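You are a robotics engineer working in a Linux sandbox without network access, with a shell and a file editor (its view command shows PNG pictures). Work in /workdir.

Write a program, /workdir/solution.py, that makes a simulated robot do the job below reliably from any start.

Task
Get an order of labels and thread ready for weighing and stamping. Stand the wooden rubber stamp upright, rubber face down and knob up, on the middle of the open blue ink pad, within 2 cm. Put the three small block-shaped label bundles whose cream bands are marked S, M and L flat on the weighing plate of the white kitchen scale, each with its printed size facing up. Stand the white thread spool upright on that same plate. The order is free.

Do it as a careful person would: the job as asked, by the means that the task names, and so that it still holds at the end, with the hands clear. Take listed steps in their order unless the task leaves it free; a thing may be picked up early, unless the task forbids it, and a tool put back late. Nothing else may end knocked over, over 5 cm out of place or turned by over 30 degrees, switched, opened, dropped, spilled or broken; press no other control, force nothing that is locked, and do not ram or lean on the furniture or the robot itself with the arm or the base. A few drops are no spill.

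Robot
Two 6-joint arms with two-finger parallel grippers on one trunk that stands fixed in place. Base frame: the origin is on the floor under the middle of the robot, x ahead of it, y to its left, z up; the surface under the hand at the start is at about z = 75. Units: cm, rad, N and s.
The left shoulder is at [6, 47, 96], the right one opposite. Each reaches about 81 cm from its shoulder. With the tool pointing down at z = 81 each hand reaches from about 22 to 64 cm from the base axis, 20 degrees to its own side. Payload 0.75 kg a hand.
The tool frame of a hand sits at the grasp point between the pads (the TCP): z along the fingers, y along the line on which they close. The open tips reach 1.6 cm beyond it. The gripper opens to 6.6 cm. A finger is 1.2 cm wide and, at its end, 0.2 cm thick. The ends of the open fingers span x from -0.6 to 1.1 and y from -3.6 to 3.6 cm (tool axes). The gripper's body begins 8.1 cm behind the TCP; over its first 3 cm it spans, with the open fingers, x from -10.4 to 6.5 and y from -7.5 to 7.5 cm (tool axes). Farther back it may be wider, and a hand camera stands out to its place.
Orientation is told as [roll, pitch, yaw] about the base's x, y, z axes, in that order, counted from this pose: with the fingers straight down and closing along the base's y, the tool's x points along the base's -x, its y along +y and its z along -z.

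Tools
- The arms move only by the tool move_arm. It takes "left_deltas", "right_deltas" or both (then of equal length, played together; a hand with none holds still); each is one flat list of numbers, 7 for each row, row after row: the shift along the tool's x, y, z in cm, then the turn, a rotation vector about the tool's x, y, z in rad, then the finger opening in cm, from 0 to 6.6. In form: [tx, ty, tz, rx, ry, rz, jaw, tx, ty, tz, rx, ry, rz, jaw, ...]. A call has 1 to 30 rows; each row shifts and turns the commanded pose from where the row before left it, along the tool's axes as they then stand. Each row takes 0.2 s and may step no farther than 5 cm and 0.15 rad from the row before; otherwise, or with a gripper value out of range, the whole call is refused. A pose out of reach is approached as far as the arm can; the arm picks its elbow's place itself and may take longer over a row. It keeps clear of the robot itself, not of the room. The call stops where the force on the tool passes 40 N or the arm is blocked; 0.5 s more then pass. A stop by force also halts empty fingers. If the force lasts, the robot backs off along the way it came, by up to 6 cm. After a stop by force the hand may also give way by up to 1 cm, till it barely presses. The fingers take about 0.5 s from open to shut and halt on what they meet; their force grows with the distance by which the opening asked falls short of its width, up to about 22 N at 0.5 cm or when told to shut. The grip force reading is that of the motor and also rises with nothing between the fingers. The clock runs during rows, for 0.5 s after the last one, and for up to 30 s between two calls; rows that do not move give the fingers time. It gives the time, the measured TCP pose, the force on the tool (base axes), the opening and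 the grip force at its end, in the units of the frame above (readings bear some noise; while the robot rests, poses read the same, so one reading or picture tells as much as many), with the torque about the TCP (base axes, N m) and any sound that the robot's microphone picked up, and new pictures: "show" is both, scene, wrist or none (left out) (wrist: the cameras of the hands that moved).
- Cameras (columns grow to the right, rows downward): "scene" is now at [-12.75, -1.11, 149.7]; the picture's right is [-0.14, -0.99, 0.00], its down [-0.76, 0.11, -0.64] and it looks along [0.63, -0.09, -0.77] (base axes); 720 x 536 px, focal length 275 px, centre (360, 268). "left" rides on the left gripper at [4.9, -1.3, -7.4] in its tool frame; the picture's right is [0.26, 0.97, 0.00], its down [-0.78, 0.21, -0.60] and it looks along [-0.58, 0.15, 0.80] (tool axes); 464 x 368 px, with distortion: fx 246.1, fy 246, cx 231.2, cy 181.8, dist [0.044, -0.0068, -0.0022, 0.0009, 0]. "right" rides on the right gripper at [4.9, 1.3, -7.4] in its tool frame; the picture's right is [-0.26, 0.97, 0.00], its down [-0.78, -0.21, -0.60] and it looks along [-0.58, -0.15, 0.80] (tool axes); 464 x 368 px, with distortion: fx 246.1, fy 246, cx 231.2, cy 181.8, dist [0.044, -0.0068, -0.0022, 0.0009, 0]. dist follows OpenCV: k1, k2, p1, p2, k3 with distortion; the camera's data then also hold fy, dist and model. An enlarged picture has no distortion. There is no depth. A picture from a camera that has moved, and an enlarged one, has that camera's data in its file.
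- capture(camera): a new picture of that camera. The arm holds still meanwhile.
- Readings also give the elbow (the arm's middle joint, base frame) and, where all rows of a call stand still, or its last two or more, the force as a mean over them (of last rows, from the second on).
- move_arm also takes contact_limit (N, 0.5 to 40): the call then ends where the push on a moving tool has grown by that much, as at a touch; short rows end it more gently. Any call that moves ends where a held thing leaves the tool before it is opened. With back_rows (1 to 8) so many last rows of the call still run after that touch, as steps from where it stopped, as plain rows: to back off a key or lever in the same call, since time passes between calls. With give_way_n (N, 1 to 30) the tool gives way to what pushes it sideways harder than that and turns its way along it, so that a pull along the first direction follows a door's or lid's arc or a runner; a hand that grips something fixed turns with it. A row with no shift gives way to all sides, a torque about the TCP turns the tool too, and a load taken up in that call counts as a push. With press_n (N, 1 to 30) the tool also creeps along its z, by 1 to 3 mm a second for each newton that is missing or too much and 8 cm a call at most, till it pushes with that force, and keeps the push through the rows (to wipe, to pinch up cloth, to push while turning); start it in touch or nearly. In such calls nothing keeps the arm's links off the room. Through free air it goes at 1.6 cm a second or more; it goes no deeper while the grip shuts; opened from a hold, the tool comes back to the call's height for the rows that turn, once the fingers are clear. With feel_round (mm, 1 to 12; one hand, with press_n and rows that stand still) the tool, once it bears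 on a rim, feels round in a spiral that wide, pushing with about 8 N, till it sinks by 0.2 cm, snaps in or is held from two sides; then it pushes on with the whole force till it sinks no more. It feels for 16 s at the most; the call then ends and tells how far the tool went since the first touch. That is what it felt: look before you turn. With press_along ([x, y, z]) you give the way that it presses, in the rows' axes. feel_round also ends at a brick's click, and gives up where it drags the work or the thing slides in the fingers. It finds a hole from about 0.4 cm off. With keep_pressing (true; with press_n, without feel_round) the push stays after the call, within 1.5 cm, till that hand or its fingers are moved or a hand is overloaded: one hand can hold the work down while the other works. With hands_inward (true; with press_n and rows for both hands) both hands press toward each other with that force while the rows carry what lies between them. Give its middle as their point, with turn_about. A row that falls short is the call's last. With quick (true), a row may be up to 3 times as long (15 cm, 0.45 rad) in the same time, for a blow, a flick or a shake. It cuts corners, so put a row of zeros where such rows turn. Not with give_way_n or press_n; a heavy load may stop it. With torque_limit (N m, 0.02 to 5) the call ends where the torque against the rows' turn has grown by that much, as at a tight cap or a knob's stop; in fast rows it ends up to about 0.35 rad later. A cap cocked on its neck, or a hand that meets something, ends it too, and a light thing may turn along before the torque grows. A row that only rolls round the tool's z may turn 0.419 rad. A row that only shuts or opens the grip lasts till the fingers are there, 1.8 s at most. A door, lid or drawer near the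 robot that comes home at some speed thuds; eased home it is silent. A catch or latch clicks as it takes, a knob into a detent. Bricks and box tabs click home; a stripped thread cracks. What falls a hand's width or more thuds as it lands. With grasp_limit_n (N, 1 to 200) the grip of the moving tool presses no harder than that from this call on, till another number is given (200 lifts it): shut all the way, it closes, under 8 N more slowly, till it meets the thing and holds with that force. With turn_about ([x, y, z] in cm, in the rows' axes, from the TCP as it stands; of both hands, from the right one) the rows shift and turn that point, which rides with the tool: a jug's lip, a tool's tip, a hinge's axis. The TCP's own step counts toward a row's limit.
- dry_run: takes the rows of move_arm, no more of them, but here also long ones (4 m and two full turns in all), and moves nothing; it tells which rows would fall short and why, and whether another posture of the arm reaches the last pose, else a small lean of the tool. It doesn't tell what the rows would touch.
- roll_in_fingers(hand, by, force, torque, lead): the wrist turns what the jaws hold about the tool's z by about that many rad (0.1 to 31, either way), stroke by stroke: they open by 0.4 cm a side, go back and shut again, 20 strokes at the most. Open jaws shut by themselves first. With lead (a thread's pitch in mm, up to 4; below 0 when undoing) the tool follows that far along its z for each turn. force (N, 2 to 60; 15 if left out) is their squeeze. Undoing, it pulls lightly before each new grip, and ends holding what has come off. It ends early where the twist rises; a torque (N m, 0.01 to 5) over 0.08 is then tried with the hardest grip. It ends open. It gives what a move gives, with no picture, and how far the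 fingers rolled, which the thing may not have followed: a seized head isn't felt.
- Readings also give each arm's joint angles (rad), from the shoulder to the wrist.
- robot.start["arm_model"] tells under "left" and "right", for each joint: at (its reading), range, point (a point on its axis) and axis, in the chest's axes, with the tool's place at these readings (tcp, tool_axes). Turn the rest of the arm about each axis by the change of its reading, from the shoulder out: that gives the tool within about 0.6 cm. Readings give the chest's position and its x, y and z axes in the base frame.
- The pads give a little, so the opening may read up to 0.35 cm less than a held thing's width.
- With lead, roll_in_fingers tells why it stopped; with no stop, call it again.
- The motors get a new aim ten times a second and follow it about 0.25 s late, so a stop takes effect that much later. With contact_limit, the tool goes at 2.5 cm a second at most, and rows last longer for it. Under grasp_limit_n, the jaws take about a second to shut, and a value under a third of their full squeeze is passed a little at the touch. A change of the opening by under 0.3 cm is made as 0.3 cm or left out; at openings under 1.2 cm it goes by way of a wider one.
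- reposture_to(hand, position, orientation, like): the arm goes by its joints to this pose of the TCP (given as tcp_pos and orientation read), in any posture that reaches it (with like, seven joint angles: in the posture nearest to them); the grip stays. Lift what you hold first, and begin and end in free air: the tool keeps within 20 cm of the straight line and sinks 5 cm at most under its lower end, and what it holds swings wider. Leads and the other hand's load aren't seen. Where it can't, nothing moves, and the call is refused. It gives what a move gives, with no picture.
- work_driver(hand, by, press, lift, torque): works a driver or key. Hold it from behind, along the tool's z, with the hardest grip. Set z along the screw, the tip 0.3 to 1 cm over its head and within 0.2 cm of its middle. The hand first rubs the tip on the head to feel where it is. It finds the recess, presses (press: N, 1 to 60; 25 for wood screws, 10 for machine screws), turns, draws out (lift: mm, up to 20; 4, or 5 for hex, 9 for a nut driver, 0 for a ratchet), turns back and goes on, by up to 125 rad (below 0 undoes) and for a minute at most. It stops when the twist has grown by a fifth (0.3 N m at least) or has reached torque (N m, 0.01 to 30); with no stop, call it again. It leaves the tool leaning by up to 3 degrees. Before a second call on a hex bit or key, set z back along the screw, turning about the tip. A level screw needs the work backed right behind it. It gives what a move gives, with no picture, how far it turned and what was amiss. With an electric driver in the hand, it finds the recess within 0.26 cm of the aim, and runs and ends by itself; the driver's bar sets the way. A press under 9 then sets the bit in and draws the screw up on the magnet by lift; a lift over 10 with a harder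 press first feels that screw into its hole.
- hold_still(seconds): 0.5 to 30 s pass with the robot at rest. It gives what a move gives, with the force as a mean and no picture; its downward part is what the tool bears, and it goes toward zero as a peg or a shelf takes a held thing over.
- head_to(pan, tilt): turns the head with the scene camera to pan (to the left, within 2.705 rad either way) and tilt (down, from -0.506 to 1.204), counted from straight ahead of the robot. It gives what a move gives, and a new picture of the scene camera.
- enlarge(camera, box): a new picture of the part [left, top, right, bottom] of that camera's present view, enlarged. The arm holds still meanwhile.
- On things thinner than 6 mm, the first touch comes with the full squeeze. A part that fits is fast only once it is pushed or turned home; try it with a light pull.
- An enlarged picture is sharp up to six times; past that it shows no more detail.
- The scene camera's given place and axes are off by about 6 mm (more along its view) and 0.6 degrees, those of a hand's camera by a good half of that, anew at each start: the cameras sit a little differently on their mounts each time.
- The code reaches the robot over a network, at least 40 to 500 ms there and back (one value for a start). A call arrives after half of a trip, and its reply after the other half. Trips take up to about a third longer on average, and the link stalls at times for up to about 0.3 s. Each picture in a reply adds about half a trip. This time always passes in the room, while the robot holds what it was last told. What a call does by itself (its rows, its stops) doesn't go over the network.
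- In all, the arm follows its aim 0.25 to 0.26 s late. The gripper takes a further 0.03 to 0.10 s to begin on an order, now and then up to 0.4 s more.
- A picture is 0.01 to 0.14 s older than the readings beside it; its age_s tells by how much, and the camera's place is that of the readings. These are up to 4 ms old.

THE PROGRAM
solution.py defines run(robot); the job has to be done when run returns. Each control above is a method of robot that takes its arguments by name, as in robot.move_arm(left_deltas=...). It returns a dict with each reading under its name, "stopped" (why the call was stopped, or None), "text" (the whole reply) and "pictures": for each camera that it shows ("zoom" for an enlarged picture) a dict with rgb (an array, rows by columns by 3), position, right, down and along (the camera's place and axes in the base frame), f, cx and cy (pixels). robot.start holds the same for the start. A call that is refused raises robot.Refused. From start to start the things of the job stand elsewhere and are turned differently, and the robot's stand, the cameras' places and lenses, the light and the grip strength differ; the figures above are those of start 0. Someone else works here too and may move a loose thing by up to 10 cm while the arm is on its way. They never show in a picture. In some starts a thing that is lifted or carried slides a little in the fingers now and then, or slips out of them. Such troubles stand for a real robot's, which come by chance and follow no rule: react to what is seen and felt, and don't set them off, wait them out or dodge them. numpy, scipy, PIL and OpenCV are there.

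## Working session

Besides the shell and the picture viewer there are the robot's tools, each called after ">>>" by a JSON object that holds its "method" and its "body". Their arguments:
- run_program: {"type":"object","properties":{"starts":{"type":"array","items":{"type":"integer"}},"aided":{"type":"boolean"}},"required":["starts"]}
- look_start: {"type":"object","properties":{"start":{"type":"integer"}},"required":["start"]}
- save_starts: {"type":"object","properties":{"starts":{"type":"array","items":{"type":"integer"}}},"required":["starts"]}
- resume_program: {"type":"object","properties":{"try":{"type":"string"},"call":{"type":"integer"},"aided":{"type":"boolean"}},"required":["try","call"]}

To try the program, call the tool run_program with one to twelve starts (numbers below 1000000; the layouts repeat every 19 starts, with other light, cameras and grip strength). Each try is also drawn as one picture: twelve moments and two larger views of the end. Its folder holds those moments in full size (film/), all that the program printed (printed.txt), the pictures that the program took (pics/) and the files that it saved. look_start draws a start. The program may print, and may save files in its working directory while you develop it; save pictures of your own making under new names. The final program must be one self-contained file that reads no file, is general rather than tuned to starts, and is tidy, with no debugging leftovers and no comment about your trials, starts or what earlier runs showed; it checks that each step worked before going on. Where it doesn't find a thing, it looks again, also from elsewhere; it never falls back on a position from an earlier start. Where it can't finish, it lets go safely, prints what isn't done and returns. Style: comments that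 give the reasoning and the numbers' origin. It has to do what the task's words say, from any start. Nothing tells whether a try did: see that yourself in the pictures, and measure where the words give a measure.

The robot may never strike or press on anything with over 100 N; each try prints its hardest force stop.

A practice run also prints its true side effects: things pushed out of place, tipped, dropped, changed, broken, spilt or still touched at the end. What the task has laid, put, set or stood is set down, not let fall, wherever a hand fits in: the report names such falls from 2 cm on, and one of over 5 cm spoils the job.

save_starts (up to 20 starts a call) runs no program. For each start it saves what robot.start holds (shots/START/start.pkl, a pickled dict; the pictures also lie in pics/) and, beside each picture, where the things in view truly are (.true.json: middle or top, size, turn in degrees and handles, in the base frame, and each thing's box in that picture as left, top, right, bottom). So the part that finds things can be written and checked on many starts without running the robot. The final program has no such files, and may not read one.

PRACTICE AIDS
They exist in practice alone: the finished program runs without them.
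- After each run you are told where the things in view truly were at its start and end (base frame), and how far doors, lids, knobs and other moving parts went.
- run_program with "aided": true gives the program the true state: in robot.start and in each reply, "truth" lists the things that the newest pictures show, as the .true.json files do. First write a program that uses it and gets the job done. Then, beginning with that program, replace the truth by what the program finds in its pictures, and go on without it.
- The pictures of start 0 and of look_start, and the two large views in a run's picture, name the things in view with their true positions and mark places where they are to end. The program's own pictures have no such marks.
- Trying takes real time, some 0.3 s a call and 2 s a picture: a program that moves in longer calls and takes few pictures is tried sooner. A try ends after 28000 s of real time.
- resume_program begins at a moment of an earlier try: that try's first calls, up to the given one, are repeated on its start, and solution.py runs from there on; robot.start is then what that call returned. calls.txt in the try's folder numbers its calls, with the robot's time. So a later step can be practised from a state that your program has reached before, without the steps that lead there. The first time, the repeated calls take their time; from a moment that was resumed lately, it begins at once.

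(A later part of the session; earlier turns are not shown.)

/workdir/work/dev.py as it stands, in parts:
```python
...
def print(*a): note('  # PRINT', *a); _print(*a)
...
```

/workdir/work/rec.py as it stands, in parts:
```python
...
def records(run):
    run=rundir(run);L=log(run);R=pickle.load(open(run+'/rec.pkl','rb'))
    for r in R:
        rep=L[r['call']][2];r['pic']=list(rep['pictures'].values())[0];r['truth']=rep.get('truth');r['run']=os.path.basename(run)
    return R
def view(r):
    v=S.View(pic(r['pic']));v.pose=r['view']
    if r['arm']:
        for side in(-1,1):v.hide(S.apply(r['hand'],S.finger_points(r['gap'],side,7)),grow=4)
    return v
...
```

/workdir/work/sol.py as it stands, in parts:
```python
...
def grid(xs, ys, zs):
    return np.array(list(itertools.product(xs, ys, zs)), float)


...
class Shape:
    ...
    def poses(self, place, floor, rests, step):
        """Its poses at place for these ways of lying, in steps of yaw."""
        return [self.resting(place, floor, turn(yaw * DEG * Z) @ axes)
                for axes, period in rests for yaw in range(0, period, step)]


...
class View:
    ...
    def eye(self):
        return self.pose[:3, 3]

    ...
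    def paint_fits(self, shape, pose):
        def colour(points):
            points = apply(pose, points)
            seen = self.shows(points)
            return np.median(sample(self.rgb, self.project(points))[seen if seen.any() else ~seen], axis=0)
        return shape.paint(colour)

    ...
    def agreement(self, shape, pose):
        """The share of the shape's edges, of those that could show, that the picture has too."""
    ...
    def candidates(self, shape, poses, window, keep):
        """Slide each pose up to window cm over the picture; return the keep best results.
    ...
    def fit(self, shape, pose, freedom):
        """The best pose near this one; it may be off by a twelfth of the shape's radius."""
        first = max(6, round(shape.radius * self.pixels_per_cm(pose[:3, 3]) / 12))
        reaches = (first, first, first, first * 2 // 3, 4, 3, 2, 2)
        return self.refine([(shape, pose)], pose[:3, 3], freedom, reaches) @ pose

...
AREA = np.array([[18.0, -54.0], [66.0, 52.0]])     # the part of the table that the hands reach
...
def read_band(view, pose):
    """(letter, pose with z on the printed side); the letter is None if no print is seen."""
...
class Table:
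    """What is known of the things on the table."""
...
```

```bash
cd /workdir; cat work/src/60_plan.py work/src/70_job.py
```

```text
# ---------------------------------------------------------------- planning a move

CARRY = 1.7            # a load passes this high over things: the hand wavers by 1 cm, and a slip falls little
TIP_ROOM = 0.35        # fingertips stay this far over the surface: the error of the hand's height
HIGH = TABLE + 15      # an empty hand travels above this; the stamp on the pad is 9 high
RISKY = 30             # effort of a last resort; a plain move takes under 10, righting a thing about 20

Grasp = namedtuple("Grasp", "tool hold opening widths")     # hold: the thing's pose in the tool frame
Goals = namedtuple("Goals", "poses effort floor support")   # support: the thing to set it on, or None
Plan = namedtuple("Plan", "effort arm thing grasp goal support")


class Obstacles:
    """Things as upright blocks, and the robot's own platform (up to x = 18, 8.3 over the table)."""

    def __init__(self, things):
        blocks = [([-32, 0], np.eye(2), [50, 100], TABLE + 8.3)]
        for thing in things:
            a = unit(thing.pose[:2, np.abs(thing.pose[2, :3]).argmin()])
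            axes = np.array([a, [-a[1], a[0]]])
            blocks.append((thing.pose[:2, 3], axes, np.abs(axes @ thing.pose[:2, :3]) @ thing.shape.size / 2,
                           thing.top))
        self.middles, self.axes, self.halves, self.tops = map(np.array, zip(*blocks))

    def gaps(self, points):
        """How far each point is beside and above each block."""
        along, across = (np.maximum(np.abs(points[..., :2] @ axes.T - (self.middles * axes).sum(1)) - halves, 0)
                         for axes, halves in zip(self.axes.swapaxes(0, 1), self.halves.T))
        return np.sqrt(along ** 2 + across ** 2), points[..., 2:] - self.tops

    def crowding(self, clouds, floor):
        """Per cloud of points: 0 with 1.8 cm of room or more, a last resort under 0.5 (the map's error)."""
        beside, above = self.gaps(clouds)
        room = np.hypot(beside, np.maximum(above, 0))[..., self.tops > floor + 0.1].min((1, 2))
        return np.where(room > 0.15, 4 * np.maximum(1.8 - room, 0) ** 2 + RISKY * (room < 0.5), np.inf)

    def lift(self, clouds):
        """How much each cloud has to rise to pass over the table and whatever is within 1.2 cm or so."""
        beside, above = self.gaps(clouds)
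        over_blocks = (-above - 6 * np.maximum(beside - 1.2, 0)).max((1, 2))
        return CARRY + np.maximum(over_blocks, TABLE - clouds[..., 2].min(1))


def leaning(tools):
    """A hand that leans is more awkward, and sees less."""
    return (np.arccos(np.clip(-tools[:, 2, 2], -1, 1)) / (22 * DEG)) ** 2


def grounding(tools, opening, floor):
    """Infinite where the hand would touch the surface; the body, far from the TCP, needs 1 cm."""
    points = hand_points(opening)
    heights = tools[:, 2, :3] @ points.T + tools[:, 2, 3:] - floor
    return np.where((heights > np.where(points[:, 2] < -5, 1.0, 0.05)).all(1), 0, np.inf)


def grasp_of(thing, grip, side, lean):
    """The fingers close along the level, and lean about that line."""
    closing = thing.pose[:3, :3] @ grip.closing
    level = unit(closing * [1, 1, 0])
    along = turn(lean * level) @ -Z
    axes = np.array([np.cross(side * level, along), side * level, along]).T
    tool = pose_at(apply(thing.pose, grip.point) - axes @ [PAD_X, 0, TIP - grip.depth], axes)
    short = thing.floor + TIP_ROOM - apply(tool, finger_points(0, 1, 0))[:, 2].min()
    tool = backed(tool, max(short, 0) / math.cos(lean))
    return Grasp(tool, inverse(tool) @ turned(thing.pose, np.cross(closing, level)), grip.opening, grip.widths)


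def standoff(tool, thing):
    """The pose from which the fingers go down round the thing: 1.5 cm over its top."""
    lowest = apply(tool, finger_points(0, 1, 0))[:, 2].min()
    return backed(tool, (thing.top + 1.5 - lowest) / -tool[2, 2])


def overhead(tool):
    """The high pose from which the hand comes down to this one, the thing in its camera's view."""
    pose = backed(tool, 7)
    return shifted(pose, max(HIGH - pose[2, 3], 0) * Z)


def grasps(arm, thing, obstacles):
    """(effort, grasp) for the ways in which this arm can take the thing."""
    found = [(grip.effort, grasp_of(thing, grip, side, lean * DEG))
             for grip in thing.shape.grips if abs(thing.pose[2, :3] @ grip.closing) < 0.13
             for side in (1, -1) for lean in range(-54, 55, 6)]
    tools = np.array([grasp.tool for _, grasp in found])
    approaches = np.array([standoff(tool, thing) for tool in tools])
    starts = np.array([overhead(pose) for pose in approaches])
    efforts = [effort for effort, _ in found] + leaning(tools) + arm.strain(tools) + 0.1 * arm.strain(starts)
    for tool in thing.failed:
        efforts += 4 * (angle_between(tools, tool) < 30 * DEG)
    result = []
    for effort, (_, grasp), approach, start in zip(efforts, found, approaches, starts):
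        if effort < np.inf:
            way = np.vstack([np.linspace(grasp.tool, approach, 4), np.linspace(approach, start, 4)[1:]])
            effort += obstacles.crowding(apply(way, hand_points(grasp.opening)), thing.floor).max()
            result.append((effort + grounding(grasp.tool[None], grasp.opening, thing.floor)[0], grasp))
    return [item for item in result if item[0] < np.inf]


def best_goal(arm, grasp, goals, obstacles, limit=np.inf):
    """(effort, goal pose): the easiest of the goals for a thing held like this, if under limit."""
    tools = goals.poses @ inverse(grasp.hold)
    efforts = (goals.effort + leaning(tools) + arm.strain(tools) + 0.1 * arm.strain(shifted(tools, 4 * Z))
               + (angle_between(tools, grasp.tool) / (100 * DEG)) ** 2 + grounding(tools, grasp.opening, goals.floor))
    best = (limit, None)
    order = np.argsort(efforts)
    for batch in np.split(order, np.arange(20, len(order), 20)):
        if efforts[batch[0]] >= best[0]:
            break
        # The hand needs room there, and as it draws back along its fingers.
        clouds = [apply(backed(tools[batch], by), hand_points(grasp.opening)) for by in (0, 3.5, 7)]
        total = efforts[batch] + np.max([obstacles.crowding(cloud, goals.floor) for cloud in clouds], axis=0)
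        if total.min() < best[0]:
            best = (total.min(), goals.poses[batch[total.argmin()]])
    return best


def route(arm, shape, grasp, start, end, obstacles):
    """The lowest way for a held thing, as the ends of level legs.

    It rather bends round a tall thing than passes over it.
    """
    points = np.vstack([hand_points(grasp.widths[1]), apply(grasp.hold, shape.hull)])
    legs = 1 + int(max(distance(start, end) / 4, angle_between(start, end) / 0.35))
    line = arm.between(start, end, 3 * legs)
    sideways = np.cross(Z, unit(end[:3, 3] - start[:3, 3]))
    best = (np.inf, None)
    for bulge, skew in [(0, 1), *itertools.product((-9, -6, -3, 3, 6, 9), (0.6, 1, 1.7))]:
        poses = shifted(line, np.outer(bulge * np.sin(math.pi * np.linspace(0, 1, len(line)) ** skew), sideways))
        poses[:, 2, 3] += obstacles.lift(apply(poses, points))
        heights = poses[:, 2, 3].copy()
        for leg in range(legs):
            poses[3 * leg + 1:3 * leg + 4, 2, 3] = heights[3 * leg:3 * leg + 4].max()
        # Behind the start and the goal lies clutter that the map does not hold.
        overshoot = max(poses[:, 0, 3].max() - max(start[0, 3], end[0, 3]), 0)
        effort = (poses[:, 2, 3].max() + poses[:, 2, 3].mean() + 0.15 * abs(bulge) + overshoot
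                  + 0.1 * min(arm.strain(poses).max(), 1000))
        if effort < best[0]:
            best = (effort, poses[3::3])
    return best[1]


def plan_move(arms, thing, goal_sets, obstacles):
    """The easiest plan to bring the thing to a goal of the first set that allows one, or None."""
    options = sorted(((effort, arm, grasp) for arm in arms for effort, grasp in grasps(arm, thing, obstacles)),
                     key=lambda option: option[0])
    for goals in goal_sets:
        best = None
        for effort, arm, grasp in options if len(goals.poses) else ():
            more, goal = best_goal(arm, grasp, goals, obstacles, best.effort - effort if best else np.inf)
            if goal is not None and arm.strain(route(arm, thing.shape, grasp, grasp.tool, goal @ inverse(grasp.hold),
                                                     obstacles)).max() < np.inf:
                best = Plan(effort + more, arm, thing, grasp, goal, goals.support)
        if best:
            return best
    return None


def viewpoints(arm, place):
    """Poses above all things from which the hand's camera looks at place: the best for each of three headings."""
    for yaw in (0, -30, 30):
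        poses, efforts = [], []
        for away, lean in itertools.product((14, 18, 22, 26, 30), range(-24, 31, 6)):
            axes = turn((arm.bearing(place) + yaw * DEG) * Z) @ turn(-lean * DEG * Y) @ DOWN
            poses.append(pose_at(place - away * axes @ GAZE, axes))
            # Slant and distance make a view poor.  The camera looks straightest down with the fingers leaning inward.
            efforts.append(12 * (1 + axes[2] @ GAZE) + 0.2 * away if poses[-1][2, 3] > HIGH - 2 else np.inf)
        efforts = arm.strain(np.array(poses)) + efforts
        if efforts.min() < np.inf:
            yield poses[efforts.argmin()]


# ---------------------------------------------------------------- the job

ROUNDS = 16                # five moves and a last look; the rest is for troubles


def area_corners(low=AREA[0, 1], high=AREA[1, 1]):
    return grid(AREA[:, 0], (low, high), (TABLE, TABLE + 8))


class Job:
    def __init__(self, robot):
        self.robot = robot
        self.arms = [Arm(robot, "left"), Arm(robot, "right")]
        self.table = Table()
        self.loads = [*self.table.bundles, self.table.stamp, self.table.spool]
        self.head = Head(robot)
        self.overview = None

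    # ---- looking

    def views(self):
        """The table from ever more sides: through the head, then from above through the hands."""
        yield self.head, self.overview
        for low, high in ((-54, -10), (-22, 22), (10, 52)):
            yield self.head, self.head.close_up(area_corners(low, high))
        for arm in self.arms:
            self.calibrate(arm)
            for place in grid((28, 50), np.sign(arm.shoulder[1]) * np.array([2, 20, 38]), (TABLE,)):
                for pose in itertools.islice(viewpoints(arm, place), 1):
                    arm.go(pose)
                    yield arm, arm.look()
            self.park(arm)

    def survey(self):
        if not self.head.calibrated:
            self.table.search(self.head, self.head.close_up(area_corners()), [SCALE])
            if self.table.scale.seen:
                self.head.calibrate(self.table.scale.pose)
        self.overview = self.head.close_up(area_corners())
        self.table.check(self.head, self.overview)
        for camera, view in self.views():
            self.table.search(camera, view)
            if not self.table.missing():
                break
        self.table.adopt_unread()
        self.park_all()

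    def calibrate(self, arm):
        """Learn how the hand truly lies, some degrees off its readings, from a look at the scale or the pad."""
        marks = [thing for thing in (self.table.scale, self.table.pad) if thing.seen]
        if arm.usual_offset is not None or not marks:
            return
        # Most of the offset is the head camera's error, up to 2 cm, and so the same for both arms.
        known = [other.usual_offset for other in self.arms if other.usual_offset is not None]
        arm.offset, doubt = (known[0], 0.6) if known else (arm.offset, 1.2)
        arm.jaw = 5.0                                  # both fingers are then well inside the picture
        for mark in marks:
            for pose in viewpoints(arm, mark.pose[:3, 3]):
                arm.go(pose)
                if arm.calibrate(mark, [thing for thing in self.table.things if thing.seen], doubt):
                    return
        raise Trouble(f"the {arm.name} camera does not see the scale or the pad where the head does")

    @staticmethod
    def sight(arm, thing, slack):
        """Make sure that the thing is still there, within slack cm, and take aim at it."""
        view = arm.look()
        agreement, pose = view.locate(thing.shape, thing.pose, slack, [1, 1, 0.3, 0, 0, 0.2])
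        if agreement < 0.8 * SURE or distance(pose, thing.pose) > slack or not view.paint_fits(thing.shape, pose):
            thing.seen = False
            raise Trouble(f"{thing.name} is not where it was")
        if thing.shape.is_round(pose):
            pose = pose_at(pose[:3, 3], thing.pose[:3, :3])
        thing.pose = arm.align(thing.pose, pose)

    # ---- deciding

    def support_for(self, thing):
        return self.table.pad if thing is self.table.stamp else self.table.scale

    def plate_margin(self, shape, pose):
        """How far the thing stays inside the weighing plate's edge."""
        points = apply(inverse(self.table.scale.pose) @ pose, shape.hull) - PLATE_MIDDLE
        return (PLATE_HALF - np.abs(points[:, :2])).min()

    def is_placed(self, thing):
        support = self.support_for(thing)
        if not (thing.seen and support.seen and thing.upright and abs(thing.floor - support.top) < 0.3):
            return False
        if thing is self.table.stamp:
            return distance(thing.pose, support.pose) < 1.3        # 2 cm, less the error of seeing it
        return self.plate_margin(thing.shape, thing.pose) > 0

    def obstacles(self, but):
        return Obstacles([thing for thing in self.table.things if thing is not but and thing.pose is not None])

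    def goals(self, thing, poses, efforts, floor, support):
        """Those of the poses at which the thing itself has room."""
        poses = np.array(poses).reshape(-1, 4, 4)
        efforts = efforts + self.obstacles(thing).crowding(apply(poses, thing.shape.hull), floor)
        return Goals(poses[efforts < np.inf], efforts[efforts < np.inf], floor, support)

    def destination(self, thing):
        support = self.support_for(thing)
        rests = [(support.pose[:3, :3], 360)]
        if thing is self.table.stamp:
            # Turned by more than 23 degrees, the rubber would reach past the felt.
            poses = np.array(STAMP.poses(support.pose[:3, 3], support.top, rests, 10))
            efforts = 8 * np.maximum(np.abs(poses[:, :3, 0] @ support.pose[:3, 1]) - 0.25, 0)
            return self.goals(thing, poses, efforts, support.top, support)
        spots = apply(support.pose, PLATE_MIDDLE + grid(*[np.linspace(-4, 4, 5)] * 2, (0,)))
        poses = np.array([pose for spot in spots for pose in thing.shape.poses(spot, support.top, rests, 15)
                          if self.plate_margin(thing.shape, pose) > 0.8])
        # Corners first, which leaves room for the rest.
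        efforts = 0.7 * (5.7 - distance(poses, support.pose @ pose_at(PLATE_MIDDLE)))
        return self.goals(thing, poses, efforts, support.top, support)

    def parking(self, thing, rests, step, count):
        """Goals on bare table: count places, 8 cm apart, the nearest first."""
        spots = []
        for spot in sorted(grid(np.arange(25, 50, 2), np.arange(-40, 41, 2), (TABLE,)),
                           key=lambda spot: distance(pose_at(spot), thing.pose)):
            if (all(np.linalg.norm(spot - other) > 7.9 for other in spots)
                    and self.overview.is_plain(spot, thing.shape.radius + 1)):
                spots.append(spot)
        poses = np.array([pose for spot in spots[:count] for pose in thing.shape.poses(spot, TABLE, rests, step)])
        poses = poses.reshape(-1, 4, 4)
        return self.goals(thing, poses, 0.2 * distance(poses, thing.pose), TABLE, None)

    def aims(self, thing):
        """Sets of goals, the best first.  A wrist gives a thing that fell over a quarter turn at a time."""
        if thing.upright:
            return [self.destination(thing)]
        if thing.pose[2, 2] < -0.9:
            return [self.parking(thing, [(turn(side * 90 * DEG * X), 360) for side in (1, -1)], 15, 12)]
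        return [self.destination(thing), self.parking(thing, [(np.eye(3), 360)], 15, 12)]

    def detours(self, thing):
        """Goals that only shift and swivel the thing: into the other arm's reach, or to where a wrist can right it."""
        stops, aims = self.parking(thing, [(thing.pose[:3, :3], 360)], 30, 12), self.aims(thing)
        imagined = Thing(thing.name, thing.shape)
        for index, pose in enumerate(stops.poses):
            imagined.pose = pose
            onward = plan_move(self.arms, imagined, aims, self.obstacles(thing))
            stops.effort[index] += onward.effort if onward else np.inf
        return [stops]

    def next_plan(self):
        waiting = [thing for thing in self.loads
                   if thing.seen and self.support_for(thing).seen and not self.is_placed(thing)]
        # What fell over comes first, before it is hemmed in; but a stubborn thing must not hold up the rest.
        waiting.sort(key=lambda thing: (len(thing.failed) // 3, thing.upright))
        last_resorts = []
        for thing, goal_sets in itertools.product(waiting, (self.aims, self.detours)):
            plan = plan_move(self.arms, thing, goal_sets(thing), self.obstacles(thing))
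            if plan and plan.effort < RISKY:
                return plan
            last_resorts += [plan] if plan else []
        return min(last_resorts, key=lambda plan: plan.effort, default=None)

    # ---- moving

    def park(self, arm):
        if distance(arm.pose, arm.rest) > 4:
            if arm.pose[2, 3] < HIGH - 1:
                arm.settle(shifted(arm.pose, (HIGH - arm.pose[2, 3]) * Z), pace=2.5, within=2.0)
            arm.go(arm.rest)

    def park_all(self):
        for arm in self.arms:
            self.park(arm)

    def approach(self, arm, thing, grasp):
        """Stop twice above the thing, to look at it from afar and from near; returns where to take it."""
        arm.jaw = grasp.opening
        taken = inverse(thing.pose) @ grasp.tool
        arm.settle(overhead(standoff(grasp.tool, thing)), pace=4.0, within=1.2)
        self.sight(arm, thing, slack=3.0)              # 1 cm and 5 degrees of the hand's error, from 23 cm
        arm.settle(standoff(thing.pose @ taken, thing), pace=1.5, within=0.4)
        self.sight(arm, thing, slack=2.0)
        if thing.shape is SPOOL and angle_between(read_ends(arm.whole, thing.pose), thing.pose) > 90 * DEG:
            thing.pose = flipped(thing.pose)
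            raise Trouble(f"{thing.name} lies the other way round")
        return thing.pose @ taken

    @staticmethod
    def take(arm, thing, grasp):
        """Returns the grasp as it came out."""
        hold = inverse(arm.pose) @ thing.pose
        arm.set_jaw(0.0)
        if not arm.holds(grasp.widths):
            raise Trouble(f"the fingers did not close properly on {thing.name}")
        # Shutting centres the thing between the fingers and squares it to them.
        return grasp._replace(hold=shifted(grasp.hold, (hold - grasp.hold)[:3, 3] * [1, 0, 1]))

    def carry(self, arm, thing, grasp, goal):
        for leg in route(arm, thing.shape, grasp, arm.pose, goal @ inverse(grasp.hold), self.obstacles(thing)):
            for _ in range(5):             # friction swallows the first 2 cm of a rise
                if arm.pose[2, 3] > leg[2, 3] - 0.4:
                    break
                arm.go(shifted(arm.pose, (leg[2, 3] - arm.pose[2, 3]) * Z), pace=1.0)
            arm.go(leg, pace=1.2)
            if arm.is_empty:
                raise Trouble(f"{thing.name} has slipped out")

    def has_moved(self, support, arm, thing):
        """Look past the arm at where its load is to go, and find that anew if someone has shifted it."""
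        place = support.pose[:3, 3]
        view = self.head.close_up(place + (support.shape.radius + 10) * compass(8))
        arm.hide_in(view)
        view.hide(apply(thing.pose, thing.shape.hull))
        if support.is_still_in(view):
            return False
        agreement, pose = max(self.table.fits(view, support.shape, place, 12, 12), key=lambda fit: fit[0],
                              default=(0, None))
        if agreement < 0.8 * SURE:
            support.seen = False
            raise Trouble(f"{support.name} is not to be seen")
        support.pose = pose
        return True

    def let_go(self, arm, thing, grasp):
        thing.pose = arm.pose @ grasp.hold
        arm.set_jaw(grasp.opening)
        away = standoff(arm.pose, thing)
        arm.wind_up()
        arm.settle(away, pace=1.0, within=1.0)

    def deliver(self, arm, thing, grasp, goal, support):
        for _ in range(3):
            self.carry(arm, thing, grasp, goal)
            thing.pose = arm.pose @ grasp.hold
            if support is None or not self.has_moved(support, arm, thing):
                break
            _, goal = best_goal(arm, grasp, self.destination(thing), self.obstacles(thing))
            if goal is None:
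                raise Trouble(f"{support.name} has moved out of reach")
        if support:
            view = arm.look()
            view.hide(apply(arm.pose @ grasp.hold, thing.shape.hull), grow=6)
            arm.align(support.pose, view.refine([(support.shape, support.pose)], goal[:3, 3], [0.5, 0.5, 0, 0, 0, 0],
                                                (20, 14, 9, 5, 3)) @ support.pose)
        tool = goal @ inverse(grasp.hold)
        arm.settle(shifted(tool, 0.8 * Z), pace=0.8, within=0.3)
        arm.touch_down(tool[2, 3] - 0.8)

    def put_back(self, arm, thing, grasp, origin):
        """After a trouble: back to where it came from if it is still held well, else down on the spot."""
        arm.stay(3)                        # time for the fingers to shut, should they be empty
        if arm.holds(grasp.widths):
            with contextlib.suppress(Trouble):
                self.deliver(arm, thing, grasp, origin, None)
                return
        if not arm.is_empty:
            arm.touch_down(TABLE + TIP + TIP_ROOM)

    def move(self, plan):
        """Whatever goes wrong on the way, the hand ends empty, and what it held is not dropped."""
        arm, thing, grasp = plan.arm, plan.thing, plan.grasp
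        self.calibrate(arm)
        tool = self.approach(arm, thing, grasp)
        origin, thing.seen = thing.pose, False
        try:
            arm.reach_down(tool)
            grasp = self.take(arm, thing, grasp)
            try:
                arm.wind_up()
                self.deliver(arm, thing, grasp, plan.goal, plan.support)
            except Trouble:
                self.put_back(arm, thing, grasp, origin)
                raise
        finally:
            self.let_go(arm, thing, grasp)

    def work(self):
        for rounds_left in reversed(range(ROUNDS)):
            plan = None
            try:
                self.park_all()
                self.survey()
                plan = rounds_left and self.next_plan()
                if not plan:
                    break
                self.move(plan)
            except Trouble as trouble:
                print("trouble:", trouble)
                if plan:
                    plan.thing.failed.append(plan.grasp.tool)
        left = [thing.name for thing in self.loads if not self.is_placed(thing)]
        print("not done: " + ", ".join(left) if left else "done")


def run(robot):
    Job(robot).work()
```

```bash
cd /workdir; cat work/rec.py work/dev.py work/summ.py work/ends.py; cat work/dev_drop.py work/dev_cfg.py
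```

```text
import sys,os,pickle,json,glob,numpy as np,cv2
sys.path.insert(0,'/workdir/work')
import sol as S
np.set_printoptions(precision=2,suppress=True,linewidth=170)
SH={'the scale':S.SCALE,'the ink pad':S.PAD,'the stamp':S.STAMP,'the spool':S.SPOOL,'bundle S':S.BUNDLE,'bundle M':S.BUNDLE,'bundle L':S.BUNDLE}
TN={'label bundle':S.BUNDLE,'thread spool':S.SPOOL,'rubber stamp':S.STAMP,'ink pad':S.PAD,'kitchen scale':S.SCALE}
def rundir(r): return r if os.path.isdir(r) else sorted(glob.glob(f'/workdir/runs/{r}'))[-1]
def log(run):
    run=rundir(run);L=pickle.load(open(run+'/log.pkl','rb'))
    files=sorted(f for f in glob.glob(run+'/pics/*.png') if not os.path.basename(f).startswith('000'))
    k=0
    for name,kw,r in L[1:]:
        for c,p in r['pictures'].items():
            assert files[k].endswith(c+'.png'),(files[k],c);p['file']=files[k];k+=1
    for c,p in L[0][2]['pictures'].items():p['file']=f'{run}/pics/000_{c}.png'
    return L
def pic(p):
    q=dict(p);q['rgb']=cv2.imread(p['file'])[...,::-1].copy();return q
class Replay:
    class Refused(Exception):pass
    def __init__(s,run):s.L=log(run);s.k=0;s.start=s.get()
    def get(s):
        r=dict(s.L[s.k][2]);r['pictures']={c:pic(p) for c,p in r['pictures'].items()};s.k+=1;return r
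    def __getattr__(s,n):
        def f(**k):
            assert s.L[s.k][0]==n,(s.k,n,s.L[s.k][0]);return s.get()
        return f
def records(run):
    run=rundir(run);L=log(run);R=pickle.load(open(run+'/rec.pkl','rb'))
    for r in R:
        rep=L[r['call']][2];r['pic']=list(rep['pictures'].values())[0];r['truth']=rep.get('truth');r['run']=os.path.basename(run)
    return R
def view(r):
    v=S.View(pic(r['pic']));v.pose=r['view']
    if r['arm']:
        for side in(-1,1):v.hide(S.apply(r['hand'],S.finger_points(r['gap'],side,7)),grow=4)
    return v
def draw(v,ps,k=1,col=(0,255,0),im=None,mask=False):
    if im is None:
        im=v.rgb.copy()
        if mask: im[v.clear==0]=im[v.clear==0]//2+np.array([0,0,50],np.uint8)
        im=cv2.resize(im,None,fx=k,fy=k,interpolation=cv2.INTER_CUBIC)
    for part in ps:
        try:_,px,_=v.outline([part])
        except Exception:continue
        for u in px:
            if np.abs(u).max()<5000: cv2.circle(im,tuple(np.rint((u+.5)*k-.5).astype(int).tolist()),1 if k>=1 else 0,col,-1)
    return im
def label(im,t):
    cv2.putText(im,t,(3,14),0,.45,(0,0,0),3);cv2.putText(im,t,(3,14),0,.45,(255,255,0),1);return im
def sheet(ims,cols=4,out='/workdir/work/a.png',k=1):
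    h=max(i.shape[0] for i in ims);w=max(i.shape[1] for i in ims)
    W=np.zeros((h*((len(ims)+cols-1)//cols),w*cols,3),np.uint8)
    for n,i in enumerate(ims):W[h*(n//cols):h*(n//cols)+i.shape[0],w*(n%cols):w*(n%cols)+i.shape[1]]=i
    cv2.imwrite(out,cv2.resize(W,None,fx=k,fy=k,interpolation=cv2.INTER_AREA)[...,::-1])
def overlay(r,mask=True,k=1):
    v=view(r);ps=[(SH[n],p) for n,(p,s) in r['things'].items() if p is not None and not(r['hold'] is not None and n==r['plan'][0]) and v.local(p[:3,3])[2]>-10]
    im=draw(v,ps,k,mask=mask)
    if r['hold'] is not None: draw(v,[(SH[r['plan'][0]],r['hand']@r['hold'])],k,(255,0,0),im)
    return label(im,'%s #%d %s'%(r['run'],r['call'],'<'.join(w for w in r['who'][:3] if w!='w')))
if __name__=='__main__':
    R=records(sys.argv[1]);want=[int(a) for a in sys.argv[2:]]
    sheet([overlay(r) for r in R if r['call'] in want],4 if len(want)>3 else len(want))


# ================================================================ development logging
import pickle, sys, traceback, time
np.set_printoptions(precision=2, suppress=True, linewidth=200)
_LOG, _LINES = [], []
def note(*a): _LINES.append(' '.join(str(x) for x in a))
def _strip(r):
    d = {k: v for k, v in r.items() if k != 'pictures'}
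    d['pictures'] = {c: {k: v for k, v in p.items() if k != 'rgb'} for c, p in r.get('pictures', {}).items()}
    return d
class Proxy:
    def __init__(s, robot):
        s._r = robot; s.start = robot.start; s.Refused = robot.Refused
        _LOG.append(('start', {}, _strip(robot.start)))
    def __getattr__(s, name):
        def call(**k):
            who = '<'.join(f.name for f in traceback.extract_stack()[-2:-6:-1] if f.name not in ('send', 'stay', 'go', 'work', 'run', 'snapshot', 'enlarged'))
            r = getattr(s._r, name)(**k)
            _LOG.append((name, k, _strip(r)))
            n = len(_LOG) - 1
            if name == 'move_arm':
                side = 'left' if 'left_deltas' in k else 'right'
                rows = np.reshape(k[side + '_deltas'], (-1, 7))
                note(n, '%.0fs' % r['time_s'], side[0], who, 'n%d' % len(rows), 'p', np.array(r[side + '_tcp_pos']), 'F', np.round(r[side + '_contact_force']),
                     'gap', r[side + '_finger_gap'], r[side + '_gripper_force'], r['stopped'] or '')
            else:
                note(n, name, k.get('camera', ''), who)
            return r
        return call
def _wrap(cls, name, after):
    f = cls.__dict__[name]
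    static = isinstance(f, staticmethod)
    g = f.__func__ if static else f
    def w(*a, **k):
        r = g(*a, **k); after(r, *a, **k); return r
    setattr(cls, name, staticmethod(w) if static else w)
def _p(pose): return '%s yaw %.0f up %s' % (pose[:3, 3], math.degrees(math.atan2(pose[1, 0], pose[0, 0])), np.round(pose[2, :3], 1))
_NAMES = {BUNDLE: 'bundle', SPOOL: 'spool', STAMP: 'stamp', PAD: 'pad', SCALE: 'scale'}
_wrap(View, 'locate', lambda r, v, sh, pose, *a: note('  # locate', _NAMES[sh], '%.2f' % r[0], 'd', r[1][:3, 3] - pose[:3, 3], 'ang %.1f' % math.degrees(angle_between(r[1], pose))))
_wrap(Table, 'fits', lambda r, t, v, sh, place, window, keep: keep > 4 and note('  # close', _NAMES[sh], ['%.2f %s' % (a, _p(p)) for a, p in sorted(r, key=lambda x: -x[0])[:1]]))
_wrap(Arm, 'calibrate', lambda r, a, m, *k: note('  # calib', r, m.name, a.name, 'offset', a.offset, 'tilt', np.degrees(turn_vector(a.tilt)), 'mount', a.mount))
_wrap(Job, 'next_plan', lambda r, j: r and note('  # PLAN', r.thing.name, r.arm.name, 'e %.1f' % r.effort, 'lean %.0f' % math.degrees(math.acos(-r.grasp.tool[2, 2])), 'w', r.grasp.widths, 'from', _p(r.thing.pose), 'to', _p(r.goal), r.support and r.support.name))
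_wrap(Job, 'deliver', lambda r, *a: None)
_wrap(Job, 'survey', lambda r, j: note('  # SURVEY', 'missing', [t.name for t in j.table.missing()], 'cpu %.0f' % time.process_time()))
_JOB, _REC = [], []
_wrap(Job, '__init__', lambda r, j, robot: _JOB.append(j))
def _record(view, cam, *a):
    j = _JOB[-1]; arm = cam if isinstance(cam, Arm) else None
    _REC.append(dict(call=len(_LOG) - 1, who=[f.name for f in traceback.extract_stack()[-3:-9:-1]], view=view.pose.copy(), arm=arm and arm.name,
                     hand=arm and arm.pose, gap=arm and arm.gap, hold=_HOLD[0] if arm and arm.jaw==0 else None, offset=arm and arm.offset, tilt=arm and arm.tilt, mount=arm and arm.mount,
                     things={t.name: (t.pose, t.seen) for t in j.table.things}, plan=_PLAN[-1] if _PLAN else None))
_PLAN = []; _HOLD = [None]
_wrap(Job, "take", lambda r, *a: _HOLD.__setitem__(0, r.hold))
_wrap(Head, 'calibrate', lambda r, h, p: note('  # head shift', h.shift))
_wrap(Arm, 'align', lambda r, a, k, s: note('  # align', s[:3, 3] - k[:3, 3], 'local', a.offset - a.usual_offset))
_wrap(Job, 'next_plan', lambda r, j: r and _PLAN.append((r.thing.name, r.support and r.support.name)))
_wrap(Arm, 'corrected', _record)
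_wrap(Head, 'close_up', _record)
_print = print
def print(*a): note('  # PRINT', *a); _print(*a)
_run = run
def run(robot):
    try:
        _run(Proxy(robot))
    except Exception:
        note(traceback.format_exc()); raise
    finally:
        open('log.txt', 'w').write('\n'.join(_LINES) + '\n')
        pickle.dump(_LOG, open('log.pkl', 'wb')); pickle.dump(_REC, open('rec.pkl', 'wb'))
import sys,glob,re
for d in sorted(glob.glob('/workdir/runs/'+sys.argv[1]+'*')):
    L=open(d+'/log.txt').read().splitlines()
    print(d[14:],'plans',' '.join(l.split()[3][:2] for l in L if '# PLAN' in l))
    for i,l in enumerate(L):
        if re.search(sys.argv[2] if len(sys.argv)>2 else r'PRINT|calib False|Traceback|missing \[.+\]',l): print('   ',i+1,l.strip()[:170])
import sys;sys.path.insert(0,'/workdir/work')
from rec import *
ims=[]
for d in sorted(glob.glob('/workdir/runs/'+sys.argv[1]+'*')):
    R=[r for r in records(d) if 'survey' in r['who'] and not r['arm']]
    r=R[-1];v=view(r);p=r['things']['the scale'][0]
    best=None
    for r in R[-8:]:
        v=view(r)
        c=S.apply(p,S.PLATE_MIDDLE)
        if v.shows(c+8*S.compass(8)).all(): best=v
    v=best;px=v.project(c+10*S.compass(8));lo=np.maximum(px.min(0).astype(int),0);hi=px.max(0).astype(int)
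    ims.append(label(cv2.resize(v.rgb[lo[1]:hi[1],lo[0]:hi[0]],(260,220),interpolation=cv2.INTER_CUBIC),d[-8:]))
sheet(ims,6)


# ================================================================ forced drops (practice only)
_rng = np.random.default_rng(int(abs(time.time() * 1000)) % 2 ** 31)
_SAB = {}
_carry = Job.carry
def _sab(self, arm, thing, grasp, goal):
    mode = _SAB.pop(thing.name, None)
    if mode is None:
        return _carry(self, arm, thing, grasp, goal)
    legs = route(arm, thing.shape, grasp, arm.pose, goal @ inverse(grasp.hold), self.obstacles(thing))
    n = _rng.integers(len(legs))
    for leg in legs[:n + 1]:
        for _ in range(5):
            if arm.pose[2, 3] > leg[2, 3] - 0.4: break
            arm.go(shifted(arm.pose, (leg[2, 3] - arm.pose[2, 3]) * Z), pace=1.0)
        arm.go(leg, pace=1.2)
    back = arm.pose
    if mode == 'tip':
        opts = [shifted(turned(back, a * DEG * back[:3, 1]), 1.0 * Z) for a in (-48, 48)]
        cost = arm.strain(np.array(opts)) + leaning(np.array(opts))
        if cost.min() < np.inf:
            arm.settle(shifted(back, 1.5 * Z), 1.5, 0.6)
            arm.go(opts[cost.argmin()], 2.0)
    note('  # PRINT SABOTAGE', mode, thing.name, 'leg', n, 'of', len(legs), _p(arm.pose @ grasp.hold))
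    arm.jaw = 6.6; arm.stay(3)
    if mode == 'tip':
        arm.go(shifted(arm.pose, 2 * Z), 2.0); arm.go(shifted(back, 1.5 * Z), 2.0)
    arm.jaw = 0.0; arm.stay(1)
    raise Trouble('forced slip')
Job.carry = _sab
_run2 = run
def run(robot):
    _SAB.update({name: _rng.choice(MODES) for name in NAMES})
    _run2(robot)
MODES = ['drop', 'tip', 'tip']
NAMES = ['the stamp', 'the spool']
```

```bash
cd /workdir; export OMP_NUM_THREADS=1; head -60 runs/020_start313/log.txt | cut -c1-200; python3 work/rec.py '020_start313' 7 16 19
```

```text
1 head_to  __init__<__init__<w
2 5s l park<park_all n12 p [ 28.36  47.06 100.02] F [12.  0.  4.] gap 6.59 0.0 
3 7s r park<park_all n6 p [ 28.41 -47.04 100.12] F [11.  0.  4.] gap 6.59 0.1 
4 enlarge scene close_up<w<survey
5 enlarge scene close_up<w<inspect
  # close scale ['0.86 [49.29 -9.61 75.9 ] yaw -0 up [0. 0. 1.]']
6 enlarge scene close_up<w<calibrate
  # head shift [ 0.73 -0.11 -0.86]
7 enlarge scene close_up<w<survey
8 enlarge scene close_up<w<inspect
  # close pad ['0.90 [48.21 20.88 75.58] yaw 146 up [ 0. -0.  1.]']
9 enlarge scene close_up<w<inspect
  # close stamp ['0.74 [53.22  8.55 78.9 ] yaw -179 up [-0. -0.  1.]']
10 enlarge scene close_up<w<inspect
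  # close spool ['0.81 [42.94  2.77 77.12] yaw -0 up [0. 0. 1.]']
11 enlarge scene close_up<w<inspect
  # close bundle ['0.64 [ 50.31 -30.19  75.68] yaw 154 up [-0. -0.  1.]']
12 enlarge scene close_up<w<inspect
  # close bundle ['0.69 [ 41.28 -32.61  75.68] yaw 106 up [ 0. -0.  1.]']
13 enlarge scene close_up<w<inspect
  # close bundle ['0.31 [ 61.51 -29.23  75.68] yaw 74 up [-0. -0.  1.]']
14 enlarge scene close_up<w<inspect
  # close bundle ['0.34 [39.75 -9.01 77.48] yaw 90 up [ 0. -0.  1.]']
15 enlarge scene close_up<w<inspect
  # close bundle ['0.31 [ 61.5  -29.23  75.68] yaw 74 up [-0. -0.  1.]']
16 enlarge scene close_up<w<views
17 enlarge scene close_up<w<inspect
  # close bundle ['0.65 [ 50.31 -30.2   75.68] yaw 154 up [-0. -0.  1.]']
18 enlarge scene close_up<w<inspect
  # close bundle ['0.34 [39.75 -9.01 77.48] yaw 90 up [ 0. -0.  1.]']
19 enlarge scene close_up<w<views
20 enlarge scene close_up<w<inspect
  # close bundle ['0.63 [ 50.31 -30.19  75.68] yaw 154 up [-0. -0.  1.]']
21 enlarge scene close_up<w<inspect
  # close bundle []
22 enlarge scene close_up<w<inspect
  # close bundle ['0.33 [ 66.75 -33.49  77.4 ] yaw -112 up [-1.  0. -0.]']
23 enlarge scene close_up<w<inspect
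  # close bundle ['0.31 [ 67.97 -33.99  77.4 ] yaw -118 up [-1.  0. -0.]']
24 enlarge scene close_up<w<views
25 enlarge scene close_up<w<inspect
  # close bundle []
26 52s l calibrate<views n16 p [39.16  3.7  90.05] F [-14.  17.  -4.] gap 5.0 0.1 
27 53s l calibrate n1 p [39.22  3.59 90.02] F [-14.  18.  -1.] gap 5.0 0.2 
  # calib True the scale left offset [-0.57  0.36 -0.12] tilt [1.38 0.24 1.59] mount [-0.47 -0.13  0.57]
28 57s l views<survey n5 p [27.    5.72 88.85] F [-10.  19.  -1.] gap 5.0 0.1 
29 58s l look n1 p [26.92  5.72 88.81] F [-10.  21.  -2.] gap 5.0 0.1 
30 62s l views<survey n5 p [26.88 21.86 88.02] F [ 11. -14.  -3.] gap 5.0 0.1 
31 63s l look n1 p [26.88 21.91 88.03] F [  8. -11.  -4.] gap 5.0 0.1 
32 67s l views<survey n6 p [25.62 38.14 89.02] F [12. -6. -1.] gap 5.0 0.1 
33 68s l look n1 p [25.57 38.23 89.01] F [11. -6. -2.] gap 5.0 0.0 
34 enlarge left close_up<inspect<search
  # close bundle ['0.76 [19.57 25.56 76.12] yaw 69 up [0. 1. 0.]']
35 73s l views<survey n9 p [41.81 11.12 88.93] F [-12.  13.   0.] gap 5.0 0.1 
36 74s l look n1 p [41.87 10.98 88.93] F [-14.  14.  -1.] gap 5.0 0.0 
37 enlarge left close_up<inspect<search
  # close bundle ['0.19 [ 67.45 -18.83  75.68] yaw -1 up [0. 0. 1.]']
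38 79s l views<survey n4 p [44.5  22.83 91.16] F [-18.  12.  -3.] gap 5.0 0.1 
39 80s l look n1 p [44.5  22.91 91.24] F [-17.  10.  -3.] gap 5.0 0.1 
40 84s l views<survey n4 p [46.5  38.22 88.14] F [14. -3. -0.] gap 5.0 0.1 
```

View /workdir/work/a.png

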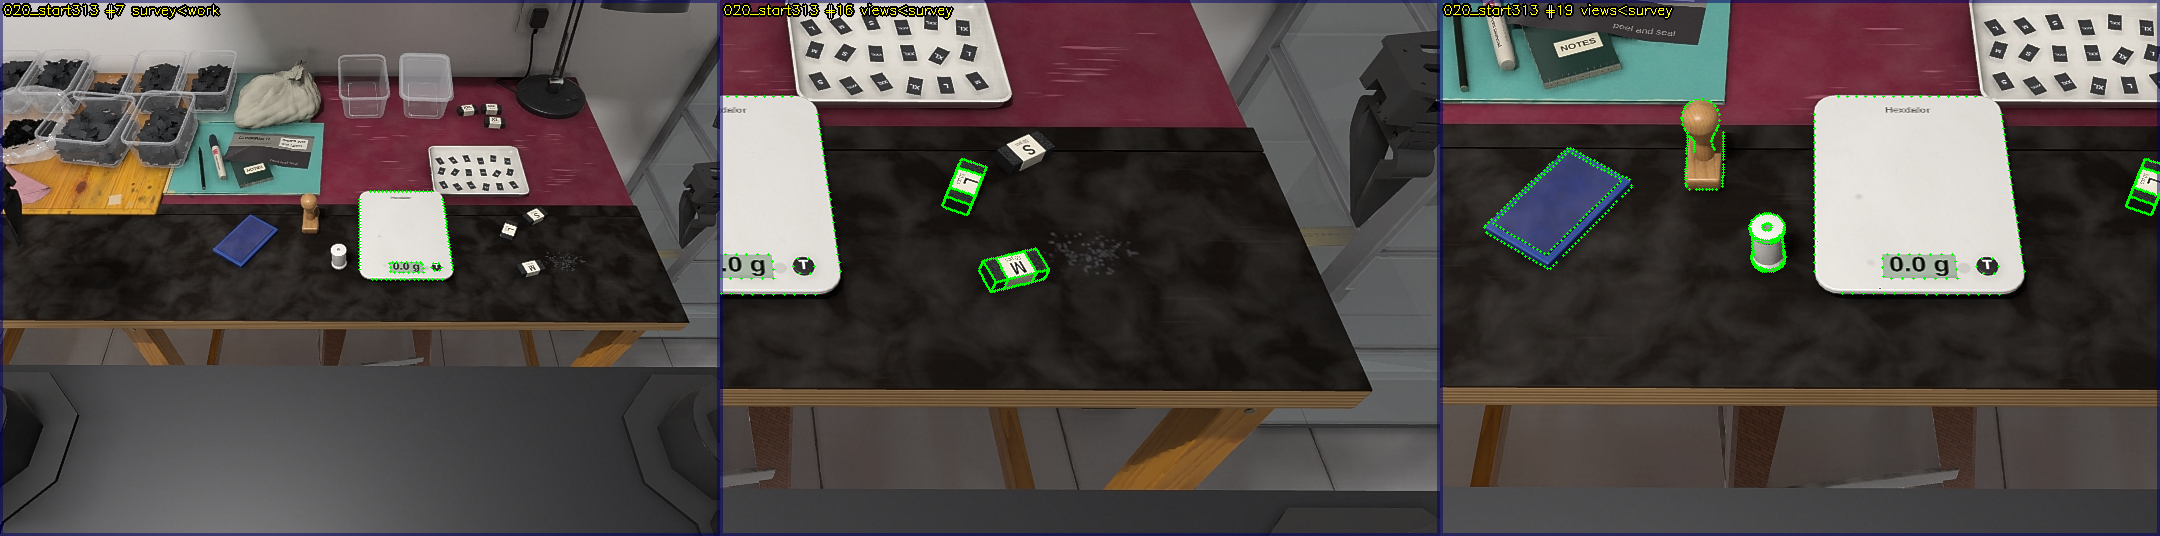

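```bash
cd /workdir; export OMP_NUM_THREADS=1; cat > work/x17.py <<'E'
import sys;sys.path.insert(0,'/workdir/work')
from rec import *
R={r['call']:r for r in records('020_start313')}
T=S.Table()
for t in T.things:
    p,s=R[16]['things'][t.name];t.pose,t.seen=p,s
last=R[max(R)]
for c in (7,16):
    v=view(R[c]);shape=S.BUNDLE
    half=max(3.5,0.08*(v.eye[2]-75),0.7*shape.radius)
    tiles=S.grid(*(np.arange(low+half,high+half,2*half) for low,high in S.AREA.T),(75+shape.size[2]/2,))
    for tile in tiles:
        if np.hypot(tile[0]-54.2,tile[1]+36.3)<1.3*half*1.5:
            print(c,'tile',tile)
            for pose in v.candidates(shape,shape.poses(tile,75,shape.rests,10),1.3*half,30):
                f=v.fit(shape,pose,S.ON_FLOOR)
                print('   ',pose[:3,3],'%.0f'%np.degrees(np.arctan2(pose[1,0],pose[0,0])),np.round(pose[2,:3]),v.paint_fits(shape,pose),'%.2f'%v.agreement(shape,f),S.read_band(v,f)[0]) if np.hypot(pose[0,3]-54.2,pose[1,3]+36.3)<2 else print('   x',end='')
E
python3 work/x17.py; python3 work/rec.py 020_start313 17 20
```

```text
7 tile [ 47.32 -36.41  75.68]
   x   x   x   x   x   x   x    [ 54.32 -36.17  75.68] 120 [0. 0. 1.] True 0.54 S
   x   x   x    [ 54.32 -36.17  75.68] 110 [0. 0. 1.] True 0.53 S
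   x   x    [ 54.05 -36.11  75.68] 130 [0. 0. 1.] True 0.51 S
   x   x    [ 53.23 -35.75  76.12] 120 [0. 1. 0.] True 0.35 None
   x   x    [ 54.32 -36.37  75.68] 100 [0. 0. 1.] True 0.50 S
   x   x   x   x    [ 54.32 -35.97  75.68] 10 [0. 0. 1.] True 0.38 None
   x   x   x   x7 tile [ 59.05 -36.41  75.68]
   x   x   x   x   x    [ 54.33 -36.22  75.68] 120 [0. 0. 1.] True 0.54 S
   x    [ 54.06 -35.96  75.68] 130 [0. 0. 1.] True 0.51 S
    [ 54.33 -36.42  75.68] 110 [0. 0. 1.] True 0.53 S
   x   x   x   x   x   x   x   x   x    [ 54.06 -36.36  75.68] 140 [0. 0. 1.] True 0.49 S
    [ 54.33 -36.22  75.68] 10 [0. 0. 1.] True 0.37 None
   x    [ 54.33 -36.02  75.68] 20 [0. 0. 1.] True 0.38 None
    [ 54.6  -36.68  75.68] 100 [0. 0. 1.] True 0.50 S
   x   x   x    [ 53.26 -35.98  76.12] 120 [0. 1. 0.] True 0.35 None
   x   x   x16 tile [ 47.32 -36.41  75.68]
   x   x   x    [ 54.23 -36.18  75.68] 120 [0. 0. 1.] True 0.67 S
   x   x   x   x   x   x   x   x   x    [ 54.39 -36.21  75.68] 110 [0. 0. 1.] True 0.67 S
   x    [ 54.23 -36.18  75.68] 130 [0. 0. 1.] True 0.67 S
   x   x   x   x   x   x   x   x    [ 53.26 -35.98  76.12] 120 [0. 1. 0.] True 0.38 None
   x   x   x   x   x16 tile [ 59.05 -36.41  75.68]
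   x   x    [ 54.29 -36.18  75.68] 120 [0. 0. 1.] True 0.67 S
   x   x   x   x   x    [ 54.3  -36.3   75.68] 110 [0. 0. 1.] True 0.67 S
    [ 54.29 -36.18  75.68] 130 [0. 0. 1.] True 0.67 S
   x   x   x   x   x   x   x   x   x   x   x   x   x   x   x   x   x   x   x   x
```

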